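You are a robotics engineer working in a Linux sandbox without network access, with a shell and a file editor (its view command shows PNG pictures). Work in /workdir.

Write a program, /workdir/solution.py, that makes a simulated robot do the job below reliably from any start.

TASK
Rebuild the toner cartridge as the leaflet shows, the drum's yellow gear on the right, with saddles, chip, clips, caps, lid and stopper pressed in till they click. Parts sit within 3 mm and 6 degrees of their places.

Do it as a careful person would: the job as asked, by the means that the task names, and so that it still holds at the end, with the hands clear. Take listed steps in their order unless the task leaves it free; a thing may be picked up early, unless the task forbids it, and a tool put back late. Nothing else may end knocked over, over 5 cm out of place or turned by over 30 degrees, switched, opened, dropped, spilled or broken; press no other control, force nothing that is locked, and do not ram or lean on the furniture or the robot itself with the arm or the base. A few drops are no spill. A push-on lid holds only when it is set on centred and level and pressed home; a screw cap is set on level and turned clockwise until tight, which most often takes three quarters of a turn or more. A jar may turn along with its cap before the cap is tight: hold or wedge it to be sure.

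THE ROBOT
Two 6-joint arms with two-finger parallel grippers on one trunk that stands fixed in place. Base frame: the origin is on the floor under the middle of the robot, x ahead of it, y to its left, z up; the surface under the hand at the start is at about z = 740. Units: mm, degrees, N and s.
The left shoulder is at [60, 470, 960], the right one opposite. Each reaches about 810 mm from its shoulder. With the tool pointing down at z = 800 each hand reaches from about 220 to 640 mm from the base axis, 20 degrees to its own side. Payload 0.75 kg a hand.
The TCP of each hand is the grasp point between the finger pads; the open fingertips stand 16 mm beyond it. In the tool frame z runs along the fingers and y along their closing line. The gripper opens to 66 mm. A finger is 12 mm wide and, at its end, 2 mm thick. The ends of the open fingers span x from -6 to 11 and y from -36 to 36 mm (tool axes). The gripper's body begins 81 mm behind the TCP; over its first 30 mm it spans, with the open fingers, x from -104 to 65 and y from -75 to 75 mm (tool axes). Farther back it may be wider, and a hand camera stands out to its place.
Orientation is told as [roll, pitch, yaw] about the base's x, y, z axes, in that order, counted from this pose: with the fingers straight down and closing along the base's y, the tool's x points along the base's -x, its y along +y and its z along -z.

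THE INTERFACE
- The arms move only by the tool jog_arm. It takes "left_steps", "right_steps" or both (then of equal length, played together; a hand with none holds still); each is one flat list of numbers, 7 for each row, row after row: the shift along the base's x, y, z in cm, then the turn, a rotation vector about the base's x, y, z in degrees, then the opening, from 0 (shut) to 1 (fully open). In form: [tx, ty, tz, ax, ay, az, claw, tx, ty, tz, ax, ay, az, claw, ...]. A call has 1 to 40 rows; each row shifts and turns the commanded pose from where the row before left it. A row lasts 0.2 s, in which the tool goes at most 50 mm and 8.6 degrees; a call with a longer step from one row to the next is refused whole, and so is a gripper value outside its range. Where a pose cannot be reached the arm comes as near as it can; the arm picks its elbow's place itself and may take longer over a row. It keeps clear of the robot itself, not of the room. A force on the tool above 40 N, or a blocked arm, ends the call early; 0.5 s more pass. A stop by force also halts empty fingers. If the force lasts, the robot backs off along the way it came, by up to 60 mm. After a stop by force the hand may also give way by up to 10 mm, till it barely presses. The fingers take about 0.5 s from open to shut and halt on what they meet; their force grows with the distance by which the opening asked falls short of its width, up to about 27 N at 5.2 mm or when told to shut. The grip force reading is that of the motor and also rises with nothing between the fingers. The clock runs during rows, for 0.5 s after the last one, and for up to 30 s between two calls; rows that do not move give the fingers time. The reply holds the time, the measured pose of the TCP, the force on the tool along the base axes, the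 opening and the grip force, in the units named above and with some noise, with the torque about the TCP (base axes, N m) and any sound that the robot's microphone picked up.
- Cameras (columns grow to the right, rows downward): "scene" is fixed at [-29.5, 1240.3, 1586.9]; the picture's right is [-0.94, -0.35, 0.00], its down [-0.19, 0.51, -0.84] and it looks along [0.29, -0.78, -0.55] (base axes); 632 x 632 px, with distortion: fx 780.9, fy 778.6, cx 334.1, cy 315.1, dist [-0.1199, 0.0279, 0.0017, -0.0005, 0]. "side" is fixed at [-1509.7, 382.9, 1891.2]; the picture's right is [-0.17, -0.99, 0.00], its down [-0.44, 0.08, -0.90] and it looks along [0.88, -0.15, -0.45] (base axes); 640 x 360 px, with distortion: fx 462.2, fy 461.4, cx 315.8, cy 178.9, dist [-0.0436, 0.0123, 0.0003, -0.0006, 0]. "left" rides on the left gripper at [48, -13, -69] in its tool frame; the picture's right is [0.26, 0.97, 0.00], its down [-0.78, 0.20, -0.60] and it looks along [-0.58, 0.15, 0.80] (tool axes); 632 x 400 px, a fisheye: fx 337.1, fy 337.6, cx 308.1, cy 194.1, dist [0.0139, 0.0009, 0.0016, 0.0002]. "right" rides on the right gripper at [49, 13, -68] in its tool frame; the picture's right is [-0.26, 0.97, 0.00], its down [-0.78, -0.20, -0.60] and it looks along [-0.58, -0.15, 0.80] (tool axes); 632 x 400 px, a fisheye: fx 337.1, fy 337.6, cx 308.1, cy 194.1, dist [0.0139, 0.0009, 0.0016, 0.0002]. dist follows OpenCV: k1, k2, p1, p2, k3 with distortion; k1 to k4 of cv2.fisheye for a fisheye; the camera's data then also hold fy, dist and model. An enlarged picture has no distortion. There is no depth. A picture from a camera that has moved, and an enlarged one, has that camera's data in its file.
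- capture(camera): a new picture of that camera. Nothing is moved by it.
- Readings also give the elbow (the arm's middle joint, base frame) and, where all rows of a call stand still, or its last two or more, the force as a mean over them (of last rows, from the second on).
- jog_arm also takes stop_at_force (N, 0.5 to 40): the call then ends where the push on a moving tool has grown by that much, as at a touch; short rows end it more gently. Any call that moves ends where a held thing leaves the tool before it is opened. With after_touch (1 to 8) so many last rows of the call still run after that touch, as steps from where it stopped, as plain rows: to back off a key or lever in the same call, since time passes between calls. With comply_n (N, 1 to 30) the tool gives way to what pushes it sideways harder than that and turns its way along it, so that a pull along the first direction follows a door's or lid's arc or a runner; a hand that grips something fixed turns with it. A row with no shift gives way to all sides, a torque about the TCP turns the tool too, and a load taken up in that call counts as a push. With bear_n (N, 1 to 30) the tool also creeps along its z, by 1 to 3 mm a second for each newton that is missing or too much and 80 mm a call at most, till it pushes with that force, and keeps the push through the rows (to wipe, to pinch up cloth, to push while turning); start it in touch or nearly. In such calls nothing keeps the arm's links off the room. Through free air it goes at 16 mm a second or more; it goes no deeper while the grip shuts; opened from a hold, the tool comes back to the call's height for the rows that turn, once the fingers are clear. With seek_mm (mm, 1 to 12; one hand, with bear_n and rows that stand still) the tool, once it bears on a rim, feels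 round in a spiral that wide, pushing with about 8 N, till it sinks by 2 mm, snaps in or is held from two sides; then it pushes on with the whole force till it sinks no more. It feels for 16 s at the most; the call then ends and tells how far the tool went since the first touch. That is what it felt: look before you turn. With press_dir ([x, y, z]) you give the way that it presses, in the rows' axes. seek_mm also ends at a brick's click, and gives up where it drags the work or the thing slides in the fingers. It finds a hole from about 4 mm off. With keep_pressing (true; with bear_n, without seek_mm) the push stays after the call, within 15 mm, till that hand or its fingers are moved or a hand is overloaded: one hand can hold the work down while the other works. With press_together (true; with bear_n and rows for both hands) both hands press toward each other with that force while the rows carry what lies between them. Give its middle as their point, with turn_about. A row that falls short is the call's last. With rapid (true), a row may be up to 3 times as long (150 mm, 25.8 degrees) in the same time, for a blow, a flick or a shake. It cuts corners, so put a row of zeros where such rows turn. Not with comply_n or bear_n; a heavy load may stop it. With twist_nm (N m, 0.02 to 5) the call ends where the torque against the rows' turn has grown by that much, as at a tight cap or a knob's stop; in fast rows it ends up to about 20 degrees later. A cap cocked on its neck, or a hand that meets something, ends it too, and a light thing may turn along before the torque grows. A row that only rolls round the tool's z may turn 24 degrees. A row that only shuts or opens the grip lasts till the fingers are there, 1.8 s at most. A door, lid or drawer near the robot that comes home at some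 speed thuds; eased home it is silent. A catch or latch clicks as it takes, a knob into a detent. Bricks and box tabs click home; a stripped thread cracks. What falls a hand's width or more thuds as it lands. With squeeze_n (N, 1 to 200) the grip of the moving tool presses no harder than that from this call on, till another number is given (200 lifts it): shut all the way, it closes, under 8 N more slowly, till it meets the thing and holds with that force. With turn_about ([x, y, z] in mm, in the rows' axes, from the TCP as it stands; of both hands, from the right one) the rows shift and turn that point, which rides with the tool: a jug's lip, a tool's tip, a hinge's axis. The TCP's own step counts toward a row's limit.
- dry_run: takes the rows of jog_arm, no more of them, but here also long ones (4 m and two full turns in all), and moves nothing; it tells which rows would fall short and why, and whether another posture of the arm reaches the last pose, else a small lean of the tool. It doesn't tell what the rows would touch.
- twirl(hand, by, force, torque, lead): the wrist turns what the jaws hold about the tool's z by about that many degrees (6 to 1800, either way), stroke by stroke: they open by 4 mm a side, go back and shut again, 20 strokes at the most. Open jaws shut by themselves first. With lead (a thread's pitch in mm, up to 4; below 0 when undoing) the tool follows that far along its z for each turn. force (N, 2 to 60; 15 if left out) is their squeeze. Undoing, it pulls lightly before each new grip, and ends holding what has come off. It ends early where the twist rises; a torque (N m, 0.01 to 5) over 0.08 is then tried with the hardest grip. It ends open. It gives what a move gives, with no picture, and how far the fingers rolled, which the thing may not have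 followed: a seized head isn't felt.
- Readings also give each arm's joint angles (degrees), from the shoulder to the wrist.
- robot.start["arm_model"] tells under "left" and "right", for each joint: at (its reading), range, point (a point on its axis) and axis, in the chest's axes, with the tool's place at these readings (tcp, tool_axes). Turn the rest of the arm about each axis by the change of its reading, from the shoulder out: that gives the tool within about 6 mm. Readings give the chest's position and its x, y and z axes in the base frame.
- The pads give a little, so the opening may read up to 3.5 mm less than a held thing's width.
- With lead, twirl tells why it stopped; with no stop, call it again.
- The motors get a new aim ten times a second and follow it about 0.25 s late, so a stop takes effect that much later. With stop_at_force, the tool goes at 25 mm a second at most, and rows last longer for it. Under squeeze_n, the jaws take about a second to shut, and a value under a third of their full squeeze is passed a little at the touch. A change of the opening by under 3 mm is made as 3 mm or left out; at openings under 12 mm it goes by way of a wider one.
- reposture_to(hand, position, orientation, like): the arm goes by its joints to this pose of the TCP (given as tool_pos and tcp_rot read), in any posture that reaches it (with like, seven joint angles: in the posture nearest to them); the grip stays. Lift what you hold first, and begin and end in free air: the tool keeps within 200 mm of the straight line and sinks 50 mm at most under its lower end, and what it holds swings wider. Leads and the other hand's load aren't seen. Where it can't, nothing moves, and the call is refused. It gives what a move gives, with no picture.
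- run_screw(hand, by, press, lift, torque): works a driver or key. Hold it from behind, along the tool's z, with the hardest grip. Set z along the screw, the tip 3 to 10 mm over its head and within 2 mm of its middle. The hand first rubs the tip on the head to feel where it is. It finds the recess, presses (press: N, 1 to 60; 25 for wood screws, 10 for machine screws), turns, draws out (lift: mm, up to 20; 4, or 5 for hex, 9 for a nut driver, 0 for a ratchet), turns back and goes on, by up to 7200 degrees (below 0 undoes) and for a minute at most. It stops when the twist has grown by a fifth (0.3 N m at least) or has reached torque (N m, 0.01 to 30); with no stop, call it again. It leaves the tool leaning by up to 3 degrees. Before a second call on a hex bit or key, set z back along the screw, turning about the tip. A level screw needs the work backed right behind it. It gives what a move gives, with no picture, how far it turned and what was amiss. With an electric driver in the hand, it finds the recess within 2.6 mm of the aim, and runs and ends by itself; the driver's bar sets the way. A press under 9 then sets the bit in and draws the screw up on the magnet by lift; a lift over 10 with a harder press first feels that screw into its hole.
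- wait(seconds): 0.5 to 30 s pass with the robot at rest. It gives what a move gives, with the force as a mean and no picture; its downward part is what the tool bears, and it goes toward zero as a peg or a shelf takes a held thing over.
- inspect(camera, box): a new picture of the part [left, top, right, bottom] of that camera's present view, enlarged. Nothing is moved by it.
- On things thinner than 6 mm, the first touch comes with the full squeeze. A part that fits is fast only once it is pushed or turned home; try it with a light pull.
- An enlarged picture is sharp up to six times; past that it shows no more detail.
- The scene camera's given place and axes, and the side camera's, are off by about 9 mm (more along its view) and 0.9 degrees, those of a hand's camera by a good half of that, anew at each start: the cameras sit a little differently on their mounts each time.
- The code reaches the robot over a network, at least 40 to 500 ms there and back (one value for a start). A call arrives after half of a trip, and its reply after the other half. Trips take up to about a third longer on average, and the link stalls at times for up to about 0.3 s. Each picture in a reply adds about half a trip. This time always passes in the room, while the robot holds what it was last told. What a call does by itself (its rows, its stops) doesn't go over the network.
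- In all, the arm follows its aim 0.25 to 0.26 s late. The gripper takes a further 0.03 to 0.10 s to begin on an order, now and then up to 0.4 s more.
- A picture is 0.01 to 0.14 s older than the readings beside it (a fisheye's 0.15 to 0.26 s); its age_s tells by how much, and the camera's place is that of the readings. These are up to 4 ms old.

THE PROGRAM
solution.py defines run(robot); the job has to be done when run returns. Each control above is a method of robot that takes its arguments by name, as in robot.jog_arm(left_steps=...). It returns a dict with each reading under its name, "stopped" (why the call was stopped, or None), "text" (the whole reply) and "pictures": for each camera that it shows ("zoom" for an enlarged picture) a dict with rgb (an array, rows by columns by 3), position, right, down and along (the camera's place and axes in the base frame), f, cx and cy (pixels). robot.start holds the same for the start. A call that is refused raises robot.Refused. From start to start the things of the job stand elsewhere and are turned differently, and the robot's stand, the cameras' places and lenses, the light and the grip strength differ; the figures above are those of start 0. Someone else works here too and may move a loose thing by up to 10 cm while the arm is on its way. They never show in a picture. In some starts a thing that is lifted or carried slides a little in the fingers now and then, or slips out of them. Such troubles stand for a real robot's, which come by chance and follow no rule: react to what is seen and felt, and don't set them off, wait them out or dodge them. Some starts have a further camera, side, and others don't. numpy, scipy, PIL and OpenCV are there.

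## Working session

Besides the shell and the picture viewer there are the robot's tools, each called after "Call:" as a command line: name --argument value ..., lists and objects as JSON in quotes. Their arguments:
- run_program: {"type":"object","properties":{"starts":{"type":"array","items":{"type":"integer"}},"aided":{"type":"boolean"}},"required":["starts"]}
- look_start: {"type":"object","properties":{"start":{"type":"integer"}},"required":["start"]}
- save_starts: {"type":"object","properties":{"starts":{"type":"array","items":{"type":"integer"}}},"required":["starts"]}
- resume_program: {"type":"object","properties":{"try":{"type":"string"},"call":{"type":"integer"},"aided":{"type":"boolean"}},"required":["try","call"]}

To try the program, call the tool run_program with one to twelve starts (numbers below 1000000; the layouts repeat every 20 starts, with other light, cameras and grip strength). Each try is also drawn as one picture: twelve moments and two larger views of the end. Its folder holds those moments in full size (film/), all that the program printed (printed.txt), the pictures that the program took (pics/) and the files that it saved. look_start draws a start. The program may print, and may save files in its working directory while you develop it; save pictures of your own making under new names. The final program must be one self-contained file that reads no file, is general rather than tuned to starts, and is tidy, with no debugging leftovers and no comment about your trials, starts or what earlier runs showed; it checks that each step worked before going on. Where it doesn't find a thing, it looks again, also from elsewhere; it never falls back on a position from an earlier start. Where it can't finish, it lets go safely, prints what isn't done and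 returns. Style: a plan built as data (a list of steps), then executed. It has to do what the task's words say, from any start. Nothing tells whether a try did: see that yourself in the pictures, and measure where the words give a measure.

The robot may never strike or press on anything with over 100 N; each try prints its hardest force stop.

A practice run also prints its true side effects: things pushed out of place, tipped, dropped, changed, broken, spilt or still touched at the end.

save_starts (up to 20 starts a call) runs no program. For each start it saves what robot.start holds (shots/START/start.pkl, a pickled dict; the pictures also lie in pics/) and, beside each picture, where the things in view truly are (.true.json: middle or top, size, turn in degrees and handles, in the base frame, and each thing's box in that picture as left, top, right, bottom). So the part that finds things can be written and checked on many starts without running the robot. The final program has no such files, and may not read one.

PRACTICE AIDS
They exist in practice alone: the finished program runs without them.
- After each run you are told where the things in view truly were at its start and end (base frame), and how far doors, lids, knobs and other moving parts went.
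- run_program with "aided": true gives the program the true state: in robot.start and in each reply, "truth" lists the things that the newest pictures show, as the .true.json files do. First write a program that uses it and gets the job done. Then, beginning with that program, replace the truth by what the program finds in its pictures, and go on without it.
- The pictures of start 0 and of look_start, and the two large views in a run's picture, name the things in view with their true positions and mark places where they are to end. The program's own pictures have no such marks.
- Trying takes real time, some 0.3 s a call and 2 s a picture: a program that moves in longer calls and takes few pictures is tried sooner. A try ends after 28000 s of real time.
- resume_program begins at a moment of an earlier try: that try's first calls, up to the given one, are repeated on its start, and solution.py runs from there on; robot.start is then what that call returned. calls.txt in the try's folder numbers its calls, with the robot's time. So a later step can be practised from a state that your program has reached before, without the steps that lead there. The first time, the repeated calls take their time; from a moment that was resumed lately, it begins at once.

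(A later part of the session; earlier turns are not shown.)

Call:
run_program --starts '[144,145,146,147,149,151,152,153,154,155]' --aided false

```text
start 144: the program ran to its end; ended at 3230 s after 982 calls; force stops 0; side effects: none; picture: runs/057_start144/film.png
truly, at the start (base frame, mm): cartridge shell middle [548.0, -11.0, 763.0], turned -90.0 degrees; charge roller middle [445.0, 256.0, 762.0], turned -69.0 degrees; toner auger middle [494.0, 274.0, 763.0], turned -69.0 degrees; developer roller middle [543.0, 292.0, 763.0], turned -69.0 degrees; imaging drum middle [591.0, 311.0, 768.0], turned -69.0 degrees; drum wiper middle [421.0, -317.0, 746.0], turned -96.0 degrees; drum cover middle [704.0, -394.0, 745.0], turned -138.0 degrees; white roller saddle middle [430.0, 85.0, 746.0], turned -15.0 degrees; wiper clip middle [425.0, -26.0, 746.0], turned -22.0 degrees; bearing cap middle [344.0, 110.0, 746.0], turned -43.0 degrees; blue roller saddle middle [388.0, 33.0, 746.0], turned -7.0 degrees; wiper clip middle [445.0, -107.0, 746.0], turned 63.0 degrees; bearing cap middle [394.0, -104.0, 746.0], turned -85.0 degrees; counter chip middle [372.0, -11.0, 744.0], turned -129.0 degrees; hopper lid middle [497.0, -297.0, 750.0], turned 84.0 degrees; hopper stopper middle [354.0, -185.0, 750.0], turned -89.0 degrees
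truly, at the end (base frame, mm): cartridge shell middle [410.0, 0.0, 763.0], turned -90.0 degrees; charge roller middle [392.0, -1.0, 756.0], turned 90.0 degrees; toner auger middle [459.0, 0.0, 756.0], turned 90.0 degrees; developer roller middle [424.0, 0.0, 767.0], turned 90.0 degrees; imaging drum middle [403.0, -1.0, 772.0], turned -90.0 degrees; drum wiper middle [376.0, 0.0, 776.0], turned -90.0 degrees; drum cover middle [412.0, 0.0, 790.0], turned -90.0 degrees; white roller saddle middle [392.0, 108.0, 751.0], turned -90.0 degrees; wiper clip middle [372.0, 112.0, 779.0], turned -62.0 degrees; bearing cap middle [412.0, 127.0, 790.0], turned 90.0 degrees; blue roller saddle middle [391.0, -108.0, 751.0], turned 89.0 degrees; wiper clip middle [371.0, -112.0, 779.0], turned 2.0 degrees; bearing cap middle [410.0, -128.0, 790.0], turned 90.0 degrees; counter chip middle [351.0, 70.0, 755.0], turned 90.0 degrees; hopper lid middle [458.0, 0.0, 777.0], turned -90.0 degrees; hopper stopper middle [458.0, -85.0, 781.0], turned 40.0 degrees
fit the chip: the cap is not where it was
The cartridge is rebuilt.

start 145: the program ran to its end; ended at 3019 s after 936 calls; force stops 0; side effects: none; picture: runs/057_start145/film.png
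truly, at the start (base frame, mm): cartridge shell middle [464.0, -24.0, 763.0], turned -84.0 degrees; charge roller middle [371.0, 257.0, 762.0], turned -86.0 degrees; toner auger middle [423.0, 261.0, 763.0], turned -86.0 degrees; developer roller middle [475.0, 264.0, 763.0], turned -86.0 degrees; imaging drum middle [527.0, 267.0, 768.0], turned -86.0 degrees; drum wiper middle [334.0, -360.0, 746.0], turned -90.0 degrees; drum cover middle [542.0, -319.0, 745.0], turned -111.0 degrees; white roller saddle middle [271.0, 96.0, 746.0], turned -162.0 degrees; wiper clip middle [349.0, -80.0, 746.0], turned -97.0 degrees; bearing cap middle [271.0, 5.0, 746.0], turned -54.0 degrees; blue roller saddle middle [291.0, -42.0, 746.0], turned -87.0 degrees; wiper clip middle [411.0, -185.0, 746.0], turned 174.0 degrees; bearing cap middle [329.0, -166.0, 746.0], turned 94.0 degrees; counter chip middle [355.0, 37.0, 744.0], turned -174.0 degrees; hopper lid middle [390.0, -378.0, 750.0], turned -93.0 degrees; hopper stopper middle [282.0, -107.0, 750.0], turned -51.0 degrees
truly, at the end (base frame, mm): cartridge shell middle [399.0, -15.0, 763.0], turned -90.0 degrees; charge roller middle [380.0, -15.0, 756.0], turned 90.0 degrees; toner auger middle [448.0, -15.0, 756.0], turned 90.0 degrees; developer roller middle [413.0, -15.0, 767.0], turned 90.0 degrees; imaging drum middle [392.0, -16.0, 772.0], turned -90.0 degrees; drum wiper middle [365.0, -15.0, 776.0], turned -90.0 degrees; drum cover middle [400.0, -15.0, 790.0], turned 90.0 degrees; white roller saddle middle [380.0, 93.0, 751.0], turned -90.0 degrees; wiper clip middle [360.0, 97.0, 779.0], turned 31.0 degrees; bearing cap middle [400.0, 112.0, 790.0], turned 91.0 degrees; blue roller saddle middle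 [381.0, -123.0, 751.0], turned 90.0 degrees; wiper clip middle [361.0, -127.0, 779.0], turned 97.0 degrees; bearing cap middle [400.0, -143.0, 790.0], turned -90.0 degrees; counter chip middle [339.0, 55.0, 755.0], turned 90.0 degrees; hopper lid middle [447.0, -15.0, 777.0], turned -90.0 degrees; hopper stopper middle [448.0, -100.0, 781.0], turned -149.0 degrees
fit the white saddle: the fingers missed the white saddle
fit the blue saddle: the blue saddle is not where it was
The cartridge is rebuilt.

start 146: the program ran to its end; ended at 2924 s after 907 calls; force stops 0; side effects: none; picture: runs/057_start146/film.png
truly, at the start (base frame, mm): cartridge shell middle [520.0, -105.0, 763.0], turned -86.0 degrees; charge roller middle [358.0, 265.0, 762.0], turned -119.0 degrees; toner auger middle [403.0, 240.0, 763.0], turned -119.0 degrees; developer roller middle [448.0, 214.0, 763.0], turned -119.0 degrees; imaging drum middle [494.0, 189.0, 768.0], turned -119.0 degrees; drum wiper middle [340.0, -514.0, 746.0], turned -58.0 degrees; drum cover middle [589.0, -422.0, 745.0], turned 85.0 degrees; white roller saddle middle [389.0, 16.0, 746.0], turned 137.0 degrees; wiper clip middle [408.0, -189.0, 746.0], turned 62.0 degrees; bearing cap middle [304.0, -5.0, 746.0], turned -75.0 degrees; blue roller saddle middle [405.0, -100.0, 747.0], turned -66.0 degrees; wiper clip middle [391.0, -263.0, 746.0], turned 98.0 degrees; bearing cap middle [328.0, -138.0, 746.0], turned -164.0 degrees; counter chip middle [410.0, -151.0, 751.0], turned -65.0 degrees; hopper lid middle [487.0, -394.0, 750.0], turned -89.0 degrees; hopper stopper middle [274.0, -291.0, 750.0], turned 113.0 degrees
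truly, at the end (base frame, mm): cartridge shell middle [404.0, -78.0, 763.0], turned -92.0 degrees; charge roller middle [386.0, -78.0, 756.0], turned 88.0 degrees; toner auger middle [453.0, -80.0, 756.0], turned 88.0 degrees; developer roller middle [418.0, -79.0, 767.0], turned 88.0 degrees; imaging drum middle [397.0, -78.0, 772.0], turned -92.0 degrees; drum wiper middle [370.0, -77.0, 776.0], turned -92.0 degrees; drum cover middle [406.0, -77.0, 790.0], turned 88.0 degrees; white roller saddle middle [389.0, 30.0, 751.0], turned -92.0 degrees; wiper clip middle [363.0, -189.0, 779.0], turned -11.0 degrees; bearing cap middle [402.0, -206.0, 790.0], turned -92.0 degrees; blue roller saddle middle [383.0, -186.0, 751.0], turned -92.0 degrees; wiper clip middle [369.0, 35.0, 779.0], turned -76.0 degrees; bearing cap middle [409.0, 49.0, 790.0], turned 89.0 degrees; counter chip middle [347.0, -6.0, 755.0], turned -92.0 degrees; hopper lid middle [453.0, -80.0, 777.0], turned -92.0 degrees; hopper stopper middle [450.0, -165.0, 781.0], turned 119.0 degrees
The cartridge is rebuilt.

start 147: the program ran to its end; ended at 3625 s after 851 calls; force stops 0; side effects: none; picture: runs/057_start147/film.png
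truly, at the start (base frame, mm): cartridge shell middle [494.0, 40.0, 763.0], turned -90.0 degrees; charge roller middle [378.0, 335.0, 762.0], turned -76.0 degrees; toner auger middle [429.0, 348.0, 763.0], turned -76.0 degrees; developer roller middle [479.0, 360.0, 763.0], turned -76.0 degrees; imaging drum middle [646.0, 413.0, 752.0], turned -76.0 degrees; drum wiper middle [629.0, -275.0, 746.0], turned -101.0 degrees; drum cover middle [513.0, -287.0, 745.0], turned -95.0 degrees; white roller saddle middle [268.0, 106.0, 746.0], turned 26.0 degrees; wiper clip middle [383.0, -22.0, 746.0], turned 160.0 degrees; bearing cap middle [317.0, 53.0, 746.0], turned 54.0 degrees; blue roller saddle middle [338.0, 144.0, 746.0], turned 51.0 degrees; wiper clip middle [329.0, -34.0, 746.0], turned -36.0 degrees; bearing cap middle [382.0, -77.0, 746.0], turned 106.0 degrees; counter chip middle [386.0, 140.0, 744.0], turned 94.0 degrees; hopper lid middle [417.0, -246.0, 750.0], turned 83.0 degrees; hopper stopper middle [331.0, -164.0, 750.0], turned -88.0 degrees
truly, at the end (base frame, mm): cartridge shell middle [392.0, 35.0, 763.0], turned -89.0 degrees; charge roller middle [378.0, 335.0, 762.0], turned -76.0 degrees; toner auger middle [429.0, 348.0, 763.0], turned -76.0 degrees; developer roller middle [479.0, 360.0, 763.0], turned -76.0 degrees; imaging drum middle [646.0, 413.0, 752.0], turned -76.0 degrees; drum wiper middle [629.0, -275.0, 746.0], turned -101.0 degrees; drum cover middle [513.0, -287.0, 745.0], turned -95.0 degrees; white roller saddle middle [319.0, 79.0, 746.0], turned -26.0 degrees; wiper clip middle [378.0, 213.0, 746.0], turned 19.0 degrees; bearing cap middle [274.0, 18.0, 750.0], turned 23.0 degrees; blue roller saddle middle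 [330.0, 214.0, 746.0], turned 68.0 degrees; wiper clip middle [303.0, -25.0, 746.0], turned -42.0 degrees; bearing cap middle [275.0, -86.0, 746.0], turned 1.0 degrees; counter chip middle [331.0, 104.0, 755.0], turned -89.0 degrees; hopper lid middle [417.0, -246.0, 750.0], turned 83.0 degrees; hopper stopper middle [331.0, -164.0, 750.0], turned -88.0 degrees
fit the white saddle: the white saddle is not where it was
fit the white saddle: no grasp takes the white saddle from where it lies to its place
fit the white saddle: no grasp takes the white saddle from where it lies to its place
fit the white saddle: no grasp takes the white saddle from where it lies to its place
fit the white saddle: no grasp takes the white saddle from where it lies to its place
fit the white saddle: no grasp takes the white saddle from where it lies to its place
fit the white saddle: no grasp takes the white saddle from where it lies to its place
fit the white saddle: no grasp takes the white saddle from where it lies to its place
fit the white saddle: no grasp takes the white saddle from where it lies to its place
fit the white saddle: no grasp takes the white saddle from where it lies to its place
fit the white saddle: no grasp takes the white saddle from where it lies to its place
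fit the white saddle: no grasp takes the white saddle from where it lies to its place
Not done: fit the white saddle, fit the blue saddle, fit the charge roller, fit the developer roller, fit the drum, fit the auger, fit the lid, fit the wiper, fit the stopper, fit the cap, fit the cap, fit the clip, fit the clip, fit the cover, draw the hands back.

start 149: the program ran to its end; ended at 3112 s after 936 calls; force stops 0; side effects: none; picture: runs/057_start149/film.png
truly, at the start (base frame, mm): cartridge shell middle [554.0, -23.0, 763.0], turned -85.0 degrees; charge roller middle [423.0, 253.0, 762.0], turned -80.0 degrees; toner auger middle [474.0, 262.0, 763.0], turned -80.0 degrees; developer roller middle [526.0, 272.0, 763.0], turned -80.0 degrees; imaging drum middle [577.0, 281.0, 768.0], turned -80.0 degrees; drum wiper middle [363.0, -390.0, 746.0], turned 101.0 degrees; drum cover middle [563.0, -356.0, 745.0], turned -74.0 degrees; white roller saddle middle [304.0, -51.0, 746.0], turned -94.0 degrees; wiper clip middle [351.0, -126.0, 746.0], turned 172.0 degrees; bearing cap middle [390.0, -4.0, 746.0], turned 175.0 degrees; blue roller saddle middle [431.0, 65.0, 746.0], turned 22.0 degrees; wiper clip middle [344.0, -186.0, 746.0], turned -178.0 degrees; bearing cap middle [285.0, -134.0, 746.0], turned -41.0 degrees; counter chip middle [373.0, -73.0, 744.0], turned 175.0 degrees; hopper lid middle [450.0, -309.0, 750.0], turned -90.0 degrees; hopper stopper middle [295.0, -326.0, 750.0], turned -164.0 degrees
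truly, at the end (base frame, mm): cartridge shell middle [399.0, -9.0, 763.0], turned -91.0 degrees; charge roller middle [380.0, -9.0, 756.0], turned 89.0 degrees; toner auger middle [448.0, -10.0, 756.0], turned 89.0 degrees; developer roller middle [412.0, -10.0, 767.0], turned 89.0 degrees; imaging drum middle [391.0, -9.0, 772.0], turned -91.0 degrees; drum wiper middle [364.0, -9.0, 776.0], turned -91.0 degrees; drum cover middle [400.0, -9.0, 790.0], turned 89.0 degrees; white roller saddle middle [381.0, 99.0, 751.0], turned -90.0 degrees; wiper clip middle [361.0, 103.0, 779.0], turned 74.0 degrees; bearing cap middle [398.0, -137.0, 790.0], turned -91.0 degrees; blue roller saddle middle [379.0, -117.0, 751.0], turned 89.0 degrees; wiper clip middle [359.0, -121.0, 779.0], turned 99.0 degrees; bearing cap middle [401.0, 118.0, 790.0], turned 89.0 degrees; counter chip middle [340.0, 61.0, 755.0], turned -91.0 degrees; hopper lid middle [447.0, -10.0, 777.0], turned -91.0 degrees; hopper stopper middle [446.0, -95.0, 781.0], turned 60.0 degrees
fit the chip: the cap is not where it was
fit the cap: the hand met something at the cap
The cartridge is rebuilt.

start 151: the program ran to its end; ended at 3487 s after 1012 calls; force stops 0; side effects: none; picture: runs/057_start151/film.png
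truly, at the start (base frame, mm): cartridge shell middle [543.0, 38.0, 763.0], turned -91.0 degrees; charge roller middle [338.0, 354.0, 762.0], turned -80.0 degrees; toner auger middle [389.0, 363.0, 763.0], turned -80.0 degrees; developer roller middle [440.0, 373.0, 763.0], turned -80.0 degrees; imaging drum middle [608.0, 417.0, 752.0], turned -71.0 degrees; drum wiper middle [310.0, -354.0, 746.0], turned 84.0 degrees; drum cover middle [612.0, -276.0, 745.0], turned -70.0 degrees; white roller saddle middle [372.0, 165.0, 746.0], turned 89.0 degrees; wiper clip middle [388.0, -19.0, 746.0], turned -44.0 degrees; bearing cap middle [328.0, 32.0, 746.0], turned 86.0 degrees; blue roller saddle middle [398.0, 102.0, 747.0], turned -93.0 degrees; wiper clip middle [441.0, -31.0, 746.0], turned 52.0 degrees; bearing cap middle [320.0, -50.0, 746.0], turned -171.0 degrees; counter chip middle [435.0, 40.0, 744.0], turned 110.0 degrees; hopper lid middle [486.0, -262.0, 750.0], turned -88.0 degrees; hopper stopper middle [286.0, -144.0, 750.0], turned 2.0 degrees
truly, at the end (base frame, mm): cartridge shell middle [398.0, 21.0, 763.0], turned -90.0 degrees; charge roller middle [380.0, 21.0, 756.0], turned -90.0 degrees; toner auger middle [447.0, 20.0, 756.0], turned 90.0 degrees; developer roller middle [412.0, 21.0, 767.0], turned -90.0 degrees; imaging drum middle [391.0, 21.0, 772.0], turned -90.0 degrees; drum wiper middle [364.0, 21.0, 776.0], turned -90.0 degrees; drum cover middle [400.0, 22.0, 790.0], turned 90.0 degrees; white roller saddle middle [380.0, 129.0, 751.0], turned -91.0 degrees; wiper clip middle [361.0, 133.0, 779.0], turned -45.0 degrees; bearing cap middle [400.0, 149.0, 790.0], turned 90.0 degrees; blue roller saddle middle [379.0, -87.0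, 751.0], turned 90.0 degrees; wiper clip middle [359.0, -91.0, 779.0], turned -30.0 degrees; bearing cap middle [399.0, -106.0, 790.0], turned -90.0 degrees; counter chip middle [339.0, 91.0, 755.0], turned -90.0 degrees; hopper lid middle [447.0, 21.0, 777.0], turned -90.0 degrees; hopper stopper middle [446.0, -64.0, 781.0], turned -90.0 degrees
fit the white saddle: the white saddle is not where it was
fit the drum: the drum is not where it was
The cartridge is rebuilt.

start 152: the program ran to its end; ended at 3154 s after 1058 calls; force stops 0; side effects: none; picture: runs/057_start152/film.png
truly, at the start (base frame, mm): cartridge shell middle [520.0, -69.0, 763.0], turned -80.0 degrees; charge roller middle [329.0, 313.0, 762.0], turned -109.0 degrees; toner auger middle [378.0, 296.0, 763.0], turned -109.0 degrees; developer roller middle [427.0, 279.0, 763.0], turned -109.0 degrees; imaging drum middle [547.0, 282.0, 752.0], turned -99.0 degrees; drum wiper middle [380.0, -414.0, 746.0], turned -79.0 degrees; drum cover middle [581.0, -451.0, 745.0], turned -116.0 degrees; white roller saddle middle [390.0, 126.0, 746.0], turned 118.0 degrees; wiper clip middle [343.0, -17.0, 746.0], turned -164.0 degrees; bearing cap middle [330.0, 36.0, 746.0], turned -71.0 degrees; blue roller saddle middle [431.0, 97.0, 746.0], turned -98.0 degrees; wiper clip middle [391.0, -169.0, 746.0], turned -92.0 degrees; bearing cap middle [403.0, -54.0, 746.0], turned -175.0 degrees; counter chip middle [313.0, -93.0, 744.0], turned 137.0 degrees; hopper lid middle [458.0, -372.0, 750.0], turned -90.0 degrees; hopper stopper middle [310.0, -223.0, 750.0], turned -88.0 degrees
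truly, at the end (base frame, mm): cartridge shell middle [409.0, 5.0, 763.0], turned -90.0 degrees; charge roller middle [391.0, 4.0, 756.0], turned 90.0 degrees; toner auger middle [458.0, 4.0, 756.0], turned 90.0 degrees; developer roller middle [423.0, 4.0, 767.0], turned 90.0 degrees; imaging drum middle [402.0, 5.0, 772.0], turned -90.0 degrees; drum wiper middle [375.0, 5.0, 776.0], turned -90.0 degrees; drum cover middle [411.0, 5.0, 790.0], turned 90.0 degrees; white roller saddle middle [391.0, 113.0, 751.0], turned -91.0 degrees; wiper clip middle [370.0, -107.0, 779.0], turned 120.0 degrees; bearing cap middle [409.0, -123.0, 790.0], turned -91.0 degrees; blue roller saddle middle [390.0, -103.0, 751.0], turned 89.0 degrees; wiper clip middle [371.0, 117.0, 779.0], turned -107.0 degrees; bearing cap middle [411.0, 132.0, 790.0], turned 90.0 degrees; counter chip middle [350.0, 75.0, 755.0], turned -90.0 degrees; hopper lid middle [458.0, 4.0, 777.0], turned -90.0 degrees; hopper stopper middle [457.0, -81.0, 781.0], turned 95.0 degrees
The cartridge is rebuilt.

start 153: the program ran to its end; ended at 3176 s after 970 calls; force stops 0; side effects: none; picture: runs/057_start153/film.png
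truly, at the start (base frame, mm): cartridge shell middle [501.0, -24.0, 763.0], turned -91.0 degrees; charge roller middle [453.0, 276.0, 762.0], turned -85.0 degrees; toner auger middle [505.0, 281.0, 763.0], turned -85.0 degrees; developer roller middle [557.0, 285.0, 763.0], turned -85.0 degrees; imaging drum middle [609.0, 290.0, 768.0], turned -85.0 degrees; drum wiper middle [380.0, -372.0, 746.0], turned 78.0 degrees; drum cover middle [618.0, -240.0, 745.0], turned -88.0 degrees; white roller saddle middle [283.0, 87.0, 746.0], turned 4.0 degrees; wiper clip middle [382.0, -100.0, 746.0], turned -101.0 degrees; bearing cap middle [323.0, 128.0, 746.0], turned 93.0 degrees; blue roller saddle middle [427.0, 135.0, 746.0], turned -101.0 degrees; wiper clip middle [390.0, -196.0, 746.0], turned -16.0 degrees; bearing cap middle [306.0, -41.0, 746.0], turned -128.0 degrees; counter chip middle [393.0, 33.0, 744.0], turned 166.0 degrees; hopper lid middle [463.0, -343.0, 750.0], turned -90.0 degrees; hopper stopper middle [353.0, -195.0, 750.0], turned 95.0 degrees
truly, at the end (base frame, mm): cartridge shell middle [399.0, -5.0, 763.0], turned -89.0 degrees; charge roller middle [380.0, -4.0, 756.0], turned 91.0 degrees; toner auger middle [448.0, -5.0, 756.0], turned 90.0 degrees; developer roller middle [412.0, -5.0, 767.0], turned 91.0 degrees; imaging drum middle [391.0, -5.0, 772.0], turned -89.0 degrees; drum wiper middle [366.0, -5.0, 776.0], turned -89.0 degrees; drum cover middle [401.0, -5.0, 790.0], turned -89.0 degrees; white roller saddle middle [380.0, 103.0, 751.0], turned -89.0 degrees; wiper clip middle [362.0, -117.0, 779.0], turned 178.0 degrees; bearing cap middle [402.0, -132.0, 790.0], turned 91.0 degrees; blue roller saddle middle [382.0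, -113.0, 751.0], turned 90.0 degrees; wiper clip middle [360.0, 107.0, 779.0], turned -165.0 degrees; bearing cap middle [399.0, 123.0, 790.0], turned -89.0 degrees; counter chip middle [339.0, 64.0, 755.0], turned 91.0 degrees; hopper lid middle [448.0, -5.0, 777.0], turned -89.0 degrees; hopper stopper middle [449.0, -90.0, 781.0], turned -75.0 degrees
fit the cap: the cap sits askew in the fingers
The cartridge is rebuilt.

start 154: the program ran to its end; ended at 2967 s after 903 calls; force stops 0; side effects: none; picture: runs/057_start154/film.png
truly, at the start (base frame, mm): cartridge shell middle [559.0, 19.0, 763.0], turned -70.0 degrees; charge roller middle [493.0, 311.0, 762.0], turned -74.0 degrees; toner auger middle [543.0, 325.0, 763.0], turned -74.0 degrees; developer roller middle [593.0, 339.0, 763.0], turned -74.0 degrees; imaging drum middle [643.0, 353.0, 768.0], turned -74.0 degrees; drum wiper middle [425.0, -326.0, 746.0], turned -88.0 degrees; drum cover middle [629.0, -349.0, 745.0], turned -97.0 degrees; white roller saddle middle [421.0, 148.0, 747.0], turned -99.0 degrees; wiper clip middle [409.0, 20.0, 746.0], turned -57.0 degrees; bearing cap middle [345.0, 23.0, 746.0], turned 125.0 degrees; blue roller saddle middle [390.0, 105.0, 746.0], turned -43.0 degrees; wiper clip middle [400.0, -145.0, 746.0], turned 7.0 degrees; bearing cap middle [333.0, -159.0, 746.0], turned 111.0 degrees; counter chip middle [402.0, -25.0, 751.0], turned -77.0 degrees; hopper lid middle [509.0, -358.0, 750.0], turned 76.0 degrees; hopper stopper middle [357.0, -290.0, 750.0], turned 24.0 degrees
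truly, at the end (base frame, mm): cartridge shell middle [411.0, 5.0, 763.0], turned -89.0 degrees; charge roller middle [393.0, 5.0, 756.0], turned 91.0 degrees; toner auger middle [459.0, 5.0, 756.0], turned 91.0 degrees; developer roller middle [425.0, 5.0, 767.0], turned -89.0 degrees; imaging drum middle [404.0, 4.0, 772.0], turned -89.0 degrees; drum wiper middle [377.0, 5.0, 776.0], turned -89.0 degrees; drum cover middle [412.0, 5.0, 790.0], turned -89.0 degrees; white roller saddle middle [391.0, 113.0, 751.0], turned -89.0 degrees; wiper clip middle [374.0, -108.0, 779.0], turned -137.0 degrees; bearing cap middle [411.0, 132.0, 790.0], turned 91.0 degrees; blue roller saddle middle [394.0, -103.0, 751.0], turned 91.0 degrees; wiper clip middle [371.0, 116.0, 779.0], turned -47.0 degrees; bearing cap middle [413.0, -123.0, 790.0], turned -89.0 degrees; counter chip middle [351.0, 74.0, 755.0], turned 90.0 degrees; hopper lid middle [459.0, 5.0, 777.0], turned -89.0 degrees; hopper stopper middle [460.0, -80.0, 781.0], turned -165.0 degrees
fit the clip: there is no free way for the right arm
The cartridge is rebuilt.

start 155: the program ran to its end; ended at 3259 s after 977 calls; force stops 0; side effects: none; picture: runs/057_start155/film.png
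truly, at the start (base frame, mm): cartridge shell middle [532.0, 31.0, 763.0], turned -78.0 degrees; charge roller middle [398.0, 347.0, 762.0], turned -88.0 degrees; toner auger middle [450.0, 348.0, 763.0], turned -88.0 degrees; developer roller middle [502.0, 350.0, 763.0], turned -88.0 degrees; imaging drum middle [554.0, 351.0, 768.0], turned -88.0 degrees; drum wiper middle [401.0, -198.0, 746.0], turned 88.0 degrees; drum cover middle [614.0, -370.0, 745.0], turned 91.0 degrees; white roller saddle middle [382.0, 150.0, 746.0], turned -145.0 degrees; wiper clip middle [312.0, -38.0, 746.0], turned -30.0 degrees; bearing cap middle [329.0, 123.0, 746.0], turned 24.0 degrees; blue roller saddle middle [395.0, 102.0, 747.0], turned -71.0 degrees; wiper clip middle [358.0, -211.0, 746.0], turned -165.0 degrees; bearing cap middle [321.0, 40.0, 746.0], turned -20.0 degrees; counter chip middle [393.0, 34.0, 744.0], turned -5.0 degrees; hopper lid middle [460.0, -260.0, 750.0], turned -90.0 degrees; hopper stopper middle [289.0, -103.0, 750.0], turned -9.0 degrees
truly, at the end (base frame, mm): cartridge shell middle [398.0, 22.0, 763.0], turned -89.0 degrees; charge roller middle [379.0, 21.0, 756.0], turned 91.0 degrees; toner auger middle [446.0, 22.0, 756.0], turned 91.0 degrees; developer roller middle [411.0, 22.0, 767.0], turned -89.0 degrees; imaging drum middle [390.0, 22.0, 772.0], turned -90.0 degrees; drum wiper middle [363.0, 21.0, 776.0], turned -90.0 degrees; drum cover middle [399.0, 21.0, 790.0], turned 91.0 degrees; white roller saddle middle [378.0, 130.0, 751.0], turned -89.0 degrees; wiper clip middle [358.0, 133.0, 779.0], turned -156.0 degrees; bearing cap middle [397.0, 149.0, 790.0], turned -90.0 degrees; blue roller saddle middle [380.0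, -86.0, 751.0], turned 91.0 degrees; wiper clip middle [360.0, -91.0, 779.0], turned 121.0 degrees; bearing cap middle [400.0, -106.0, 790.0], turned -90.0 degrees; counter chip middle [337.0, 91.0, 755.0], turned -89.0 degrees; hopper lid middle [446.0, 22.0, 777.0], turned -89.0 degrees; hopper stopper middle [447.0, -63.0, 781.0], turned -104.0 degrees
The cartridge is rebuilt.
```

View /workdir/runs/057_start147/film.png

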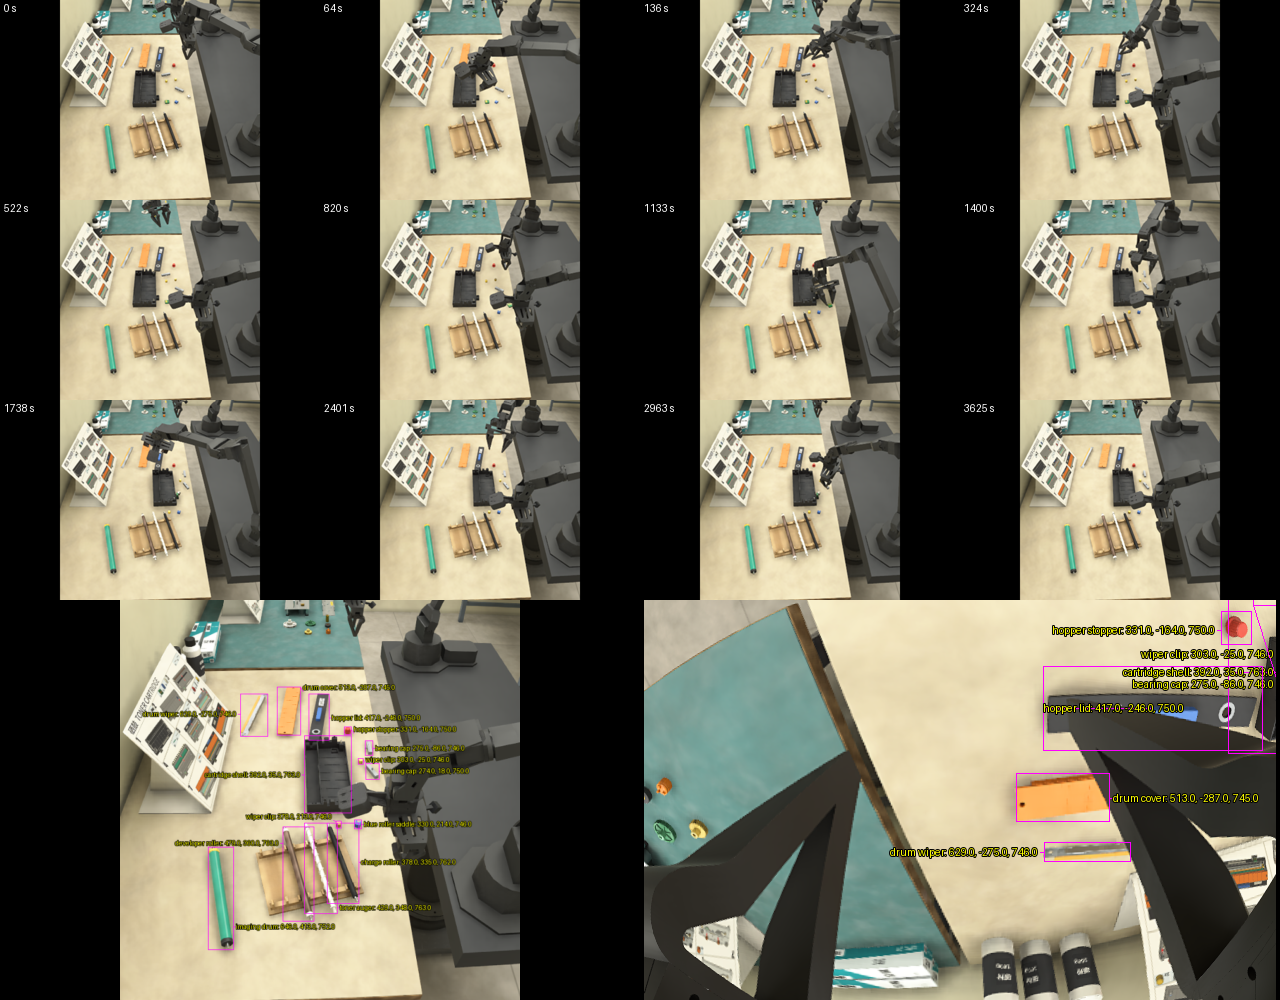

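```bash
cd /workdir; ls runs/057_start147 runs/057_start147/film; ls runs/057_start147/pics | wc -l; ls runs/057_start147/pics | tail -8; head -c 600 runs/057_start147/calls.txt; wc -l runs/057_start147/calls.txt; cat dev/devlog.py dev/t8.py; cat dev/build.sh
```

```text
runs/057_start147:
calls.txt
film
film.png
pics
printed.txt
solution.py

runs/057_start147/film:
00_0s.png
01_64s.png
02_136s.png
03_324s.png
04_522s.png
05_820s.png
06_1133s.png
07_1400s.png
08_1738s.png
09_2401s.png
10_2963s.png
11_3625s.png
510
907_right.json
907_right.png
910_right.json
910_right.png
912_right.json
912_right.png
917_zoom.json
917_zoom.png
1 8.7 s jog_arm
2 9.9 s jog_arm
3 18.6 s jog_arm
4 19.8 s jog_arm
5 19.9 s inspect
6 20.1 s inspect
7 29.2 s jog_arm
8 34.8 s jog_arm
9 34.9 s capture
10 39.8 s jog_arm
11 39.9 s capture
12 48.7 s jog_arm
13 55.5 s jog_arm
14 55.6 s capture
15 64.5 s jog_arm
16 71.2 s jog_arm
17 80.0 s jog_arm
18 85.2 s jog_arm
19 85.3 s capture
20 94.1 s jog_arm
21 99.3 s jog_arm
22 109.5 s jog_arm
23 111.3 s jog_arm
24 111.4 s inspect
25 111.5 s capture
26 112.4 s inspect
27 122.0 s jog_arm
28 125.0 s jog_arm
29 125.1 s inspect
30 125.3 s capture
31 126.1 s inspect
32 135.9 s jog_arm
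33 143.3 s jog_arm
34 14851 runs/057_start147/calls.txt
import pickle, time, traceback, os, builtins
np.set_printoptions(precision=2, suppress=True, linewidth=220)
CALLS = [0]
def LOG(*a):
    with open('log.txt', 'a') as f: builtins.print('[%d]' % CALLS[0], *[round(float(x), 2) if isinstance(x, (float, np.floating)) else x for x in a], file=f)
def _plain(o):
    if isinstance(o, View):
        names = {id(k.solid): n for n, k in KINDS.items()}; names.update({id(globals()[n]): n for n in ('FINGER', 'PALM', 'UPPER_LINK', 'FORE_LINK')})
        return dict(shot=True, lens={k: (cv2.imencode('.png', v)[1] if k == 'rgb' else v) for k, v in o.lens.items()}, camera=o.camera, screens=[(names.get(id(b.solid)) or len(b.solid.pieces), b.pose, b.margin) for b in o.screens])
    return [_plain(x) for x in o] if isinstance(o, (list, tuple)) else o
def DUMP(tag, o):
    with open('dump.pkl', 'ab') as f: pickle.dump((tag, CALLS[0], _plain(o)), f)
class Counted:
    def __init__(s, robot): s.r = robot; s.start = robot.start; s.Refused = robot.Refused
    def __getattr__(s, name):
        def call(**k):
            CALLS[0] += 1
            reply = getattr(s.r, name)(**k)
            said = SAID(reply) if name == 'jog_arm' else [l for l in reply['text'].split('\n') if 'heard' in l]
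            if said: LOG('    SAID', said)
            return reply
        return call
def SAID(reply): return [l for l in reply['text'].split('\n') if not l.startswith(('left', 'right', 'time_s', 'chest', 'head', 'stops so far'))]
import io, zlib, base64
def _statics():
    d = {('kind', n): k for n, k in KINDS.items()}; d.update({('solid', n): k.solid for n, k in KINDS.items()}); d['unknown'] = UNKNOWN.solid
    return d
def SAVE(rig, step):
    ids = {id(v): k for k, v in _statics().items()}; ids[id(rig.robot)] = 'robot'
    class P(pickle.Pickler):
        def persistent_id(s, o):
            if id(o) in ids: return ids[id(o)]
            if isinstance(o, Solid): return ('pieces', [tuple(p) for p in o.pieces])
            if isinstance(o, np.ndarray) and o.ndim == 3 and o.dtype == 'u1': return ('zeros', o.shape)
    plain = dict(rig={k: v for k, v in vars(rig).items() if k not in ('arms', 'parts', 'shell', 'rack', 'background', 'under_way')}, background=[tuple(b) for b in rig.background],
                 arms=[{k: v for k, v in vars(a).items() if k not in ('twin', 'held', 'reply')} for a in rig.arms], parts=[(p.pose, p.fitted, p.sure) for p in [rig.shell, rig.rack, *rig.parts]], step=step, calls=CALLS[0])
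    b = io.BytesIO(); P(b).dump(plain); open('state%04d.pkl' % CALLS[0], 'wb').write(b.getvalue()); LOG('STATE', step)
def RESTORE(cls, robot, blob):
    class U(pickle.Unpickler):
        def persistent_load(s, k):
            if k == 'robot': return robot
            if k[0] == 'pieces': return Solid([Piece(*p) for p in k[1]], 200)
            if k[0] == 'zeros': return np.zeros(k[1], 'u1')
            return _statics()[k]
    s = U(io.BytesIO(blob)).load(); start = robot.start
    robot.start = dict(pictures=dict(left=None, right=None), **{h + k: v for h in ('left', 'right') for k, v in (('_tcp_rot', [0, 0, 0]), ('_tool_pos', [300, 0, 900]), ('_finger_gap', 66))})
    rig = cls(robot, leaflet()); vars(rig).update(s['rig']); rig.background = [Body(*b) for b in s['background']]
    for a, v in zip(rig.arms, s['arms']): vars(a).update(v); a.sounds = rig.sounds
    for p, v in zip([rig.shell, rig.rack, *rig.parts], s['parts']): p.pose, p.fitted, p.sure = v
    for p in rig.parts:
        if p.fitted: rig.shell.solid = rig.shell.solid; PIECES = rig.shell.solid.pieces + [q._replace(a=apply(p.seat, q.a), b=apply(p.seat, q.b)) for q in p.solid.pieces]; rig.shell.solid = type('S', (), dict(pieces=PIECES))
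    if any(p.fitted for p in rig.parts): rig.shell.solid = Solid(rig.shell.solid.pieces, 1.5)
    for a, v in zip(rig.arms, s['arms']):
        if v.get('aim') is None: a.aim = a.angles
    CALLS[0] = s['calls']; return rig, s['step']
import builtins
def print(*a):
    LOG('TROUBLE' if ':' in str(a[0]) else 'END', *a)
    if not str(a[0]).startswith('fit'): builtins.print(str(a[0])[:100])
def run(robot):
    t = time.process_time(); robot = Counted(robot)
    r, first = RESTORE(Hands, robot, zlib.decompress(base64.b85decode(BLOB))) if BLOB else (Hands(robot, leaflet()), 0)
    if BLOB and MID:
        for a in r.arms: a.note(robot.start); a.aim = a.angles; a.opening = min(a.gap, FULL_GAP)
        r.shell.sure = False
    def wrap(k, step):
        def action():
            LOG('STEP', k, step.name); step.action(); SAVE(r, k + 1)
        return step._replace(action=action)
    plan = [wrap(k, s) for k, s in enumerate(plan_for(r))]
    try: execute(plan[first:LAST + 1] + plan[max(LAST + 1, len(plan) - 1):], r)
    except Exception: LOG('CRASH', traceback.format_exc()[-900:]); builtins.print(traceback.format_exc()[-300:])
    LOG('cpu', time.process_time() - t)
#!/bin/bash
# build.sh [extra files]: concatenates the sources into solution.py
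cd /workdir; python3 - "$@" <<'PY'
import glob,sys
open('solution.py','w').write('\n\n\n'.join(open(f).read().strip('\n') for f in sorted(glob.glob('dev/src/*.py'))+sys.argv[1:])+'\n')
PY
python3 -m py_compile solution.py && wc -l solution.py; rm -rf __pycache__
```

```bash
cd /workdir; cat dev/plansim.py; cat dev/lib.py | head -70; ls runs/056_start141 | head -30
```

```text
exec(open('/workdir/dev/lib.py').read())
class Fake: pass
def world(st):
    rb=Fake(); rb.start=pickle.load(open(f'/workdir/shots/{st%20}/start.pkl','rb'))
    r=Hands(rb,leaflet()); r.edge={16:196,0:246,7:248,10:244,11:244,14:298,18:292,2:250,1:200,3:294}.get(st) or min(295,min(t['centre'][0] for t in truth(st))-15); 
    for a in r.arms: a.reading=a.solve(r.parking(a))
    rng=np.random.default_rng(st)
    for t in truth(st):
        n=NAME.get(t['name'],t['name']); k=KINDS[n]; c=np.array(t['centre'])
        rest=k.rests[0] if k.long or t['tilt']==0 and n in('clip','stopper') or t['tilt']==90 else k.rests[1]
        if k.rolls and c[2]>760: rest=shift(0,0,16)@rest
        P=shift(c[0],c[1],0)@turn(Z*t['yaw'])@rest
        if n=='shell': r.shell.pose=P
        else: next(p for p in r.parts if p.name==n and p.pose is None).pose=P
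        if n=='auger': r.rack.pose=shift(c[0]+26*np.cos(np.radians(t['yaw']+90)),c[1]+26*np.sin(np.radians(t['yaw']+90)),TABLE)@turn(Z*t['yaw'])
    x=max(r.shell.middle[0]+105,660); y=r.shell.middle[1]; r.background=[Body(Solid([prism(1,y-200,y+200,[(x-10,TABLE),(900,TABLE),(900,990),(x+40,990)])],200),np.eye(4))]
    return r
if __name__=='__main__':
  for st in map(int,sys.argv[1:]):
    r=world(st); t0=time.time(); W=r.place=r.workplace(); print('==',st,r.edge,r.shell.pose[:3,3],W[:3,3])
    try:
        for p in r.parts:
            if touches([p.body],r.track(W),8): p.pose=r.next_transfer(p,False).end
        print('drag',cheapest_chain(Stand(r.arms,r.shell.kind,r.shell.pose,r.obstacles([r.shell])),[],Stand(r.arms,r.shell.kind,W,r.obstacles([r.shell])),True)[0]); r.shell.pose=W
        for p in r.parts:
            for _ in range(4):
                t=r.next_transfer(p); p.pose=t.end
                if t.final: r.mark(p,True); break
    except Trouble as e: print('TROUBLE',e)
    print('time',time.time()-t0)
import glob as _g, os as _o
for _f in sorted(_g.glob('/workdir/dev/src/*.py')): exec(compile(open(_f).read(),_f,'exec'))
import json,pickle,glob,time,sys
from PIL import Image, ImageDraw
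np.set_printoptions(precision=2,suppress=True,linewidth=170)
def LOG(*a): print(*[round(float(x),2) if isinstance(x,(float,np.floating)) else x for x in a])
def survey_shots(run): return [Shot(l,c,[Body(FINGER,p,m) for p,m in sc]) for l,c,sc in pickle.load(open(f'/workdir/runs/{run}/survey.pkl','rb'))]
def truth(start): return json.load(open(f'/workdir/shots/{start%20}/pics/000_scene.true.json'))['things']
def mosaic(shots,h=742,res=2.0):
    g=np.mgrid[850:150:-res,700:-700:-res]; P=np.c_[g.reshape(2,-1).T,np.full(g[0].size,h)]; acc=0;W=1e-9
    for s in shots:
        w=(s.sees(P)*(300/np.linalg.norm(P-s.eye,axis=1))**16).reshape(g[0].shape)[...,None]
        acc=acc+w*cv2.remap(s.lens['rgb'],s.project(P).reshape(*g[0].shape,2).astype('f4'),None,1); W=W+w
    return (acc/W).astype('u1')
def DUMP(*a): pass
@cache
def solid_named(n):
    if isinstance(n,str): return KINDS[n].solid if n in KINDS else globals()[n]
    P=KINDS['shell'].solid.pieces
    for p in leaflet():
        if len(P)<n: P=P+[q._replace(a=apply(p.seat,q.a),b=apply(p.seat,q.b)) for q in p.solid.pieces]
    return Solid(P,1.5)
def _rich(o):
    if isinstance(o,dict) and o.get('shot'):
        return Shot({k:(cv2.imdecode(v,1) if k=='rgb' else v) for k,v in o['lens'].items()},o['camera'],[Body(solid_named(n),p,m) for n,p,m in o['screens']])
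    return [_rich(x) for x in o] if isinstance(o,list) else o
def dumps(run,tag=None):
    with open(glob.glob(f'/workdir/runs/{run}*')[0]+'/dump.pkl','rb') as f:
        while True:
            try: t,c,o=pickle.load(f)
            except EOFError: return
            if tag is None or t in tag.split('|'): yield t,c,_rich(o)
def draw(shot,items,size=420,gamma=.7,text=''):
    a=((shot.lens['rgb']/255.)**gamma*255).astype('u1'); k=size/a.shape[1]; a=cv2.resize(a,None,fx=k,fy=k,interpolation=cv2.INTER_AREA)
    for n,(S,T) in enumerate(items):
        if T is None: continue
        p,_=shot.edges(S,T,1500)
        if len(p):
            for x,y in (shot.project(apply(T,p))+.5)*k-.5: cv2.circle(a,(int(x*16),int(y*16)),8,[(255,0,0),(0,255,255),(255,0,255)][n%3],-1,cv2.LINE_AA,4)
    cv2.putText(a,text,(3,14),0,.45,(255,0,255)); return np.pad(a,((0,size-a.shape[0]),(0,0),(0,0)))
def sheet(ims,cols=4):
    ims=list(ims)
    while len(ims)%cols: ims.append(ims[0]*0)
    Image.fromarray(np.concatenate([np.concatenate(ims[k:k+cols],1) for k in range(0,len(ims),cols)])).save('/workdir/dev/m.png')
NAME={'cartridge shell':'shell','toner auger':'auger','imaging drum':'drum','drum wiper':'wiper','drum cover':'cover','white roller saddle':'white saddle','blue roller saddle':'blue saddle','wiper clip':'clip','bearing cap':'cap','counter chip':'chip','hopper lid':'lid','hopper stopper':'stopper'}
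def sub(f,a,b):
    f=glob.glob('/workdir/dev/src/'+f+'*')[0]; s=open(f).read(); assert s.count(a)==1,(f,a,s.count(a)); open(f,'w').write(s.replace(a,b))
def surveys():
    for d in sorted(glob.glob('/workdir/runs/*')):
        run=d.split('/')[-1]; st=int(run.split('start')[1])
        if _o.path.exists(d+'/survey.pkl'): yield run,st,survey_shots(run)
        elif _o.path.exists(d+'/dump.pkl') and (run[:3] in('021','023') or run>'035'):
            x=next(dumps(run,'survey'),None)
            if x: yield run,st,x[2]
def true_rest(t):
    k=KINDS[NAME.get(t['name'],t['name'])]; c=t['centre']
    rest=k.rests[0] if k.long or t['tilt']==0 and k.name in('clip','stopper') or t['tilt']==90 else k.rests[1]
    return k,(shift(0,0,16)@rest if k.rolls and c[2]>760 else rest)
def restore(run,call):
    """offline rig at a saved state; arms follow perfectly and record their paths"""
    g=globals(); keep={k:g[k] for k in('LOG','DUMP')}; exec(open('/workdir/dev/devlog.py').read(),g); g.update(keep)
    class R: start={}
    r,step=RESTORE(Hands,R(),open(glob.glob(f'/workdir/runs/{run}*')[0]+'/state%04d.pkl'%call,'rb').read()); r.paths=[]
    def follow(a,path,hold=False,trust=1): r.paths.append((a,[a.angles]+list(path))); a.reading=path[-1]-a.offset
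    for a in r.arms: a.follow=partial(follow,a)
    return r
def clearance_of(bodies,obst):
    return min(float(o.solid.depth(apply(inv(o.pose)@b.pose,b.solid.probes)).min()) for b in bodies for o in obst)
calls.txt
dump.pkl
film
film.png
log.txt
pics
printed.txt
solution.py
state0074.pkl
state0147.pkl
state0293.pkl
state0332.pkl
state0405.pkl
state0454.pkl
state0501.pkl
state0548.pkl
state0593.pkl
state0640.pkl
state0690.pkl
state0725.pkl
state0782.pkl
state0835.pkl
state0874.pkl
state0908.pkl
state0952.pkl
state0956.pkl
```

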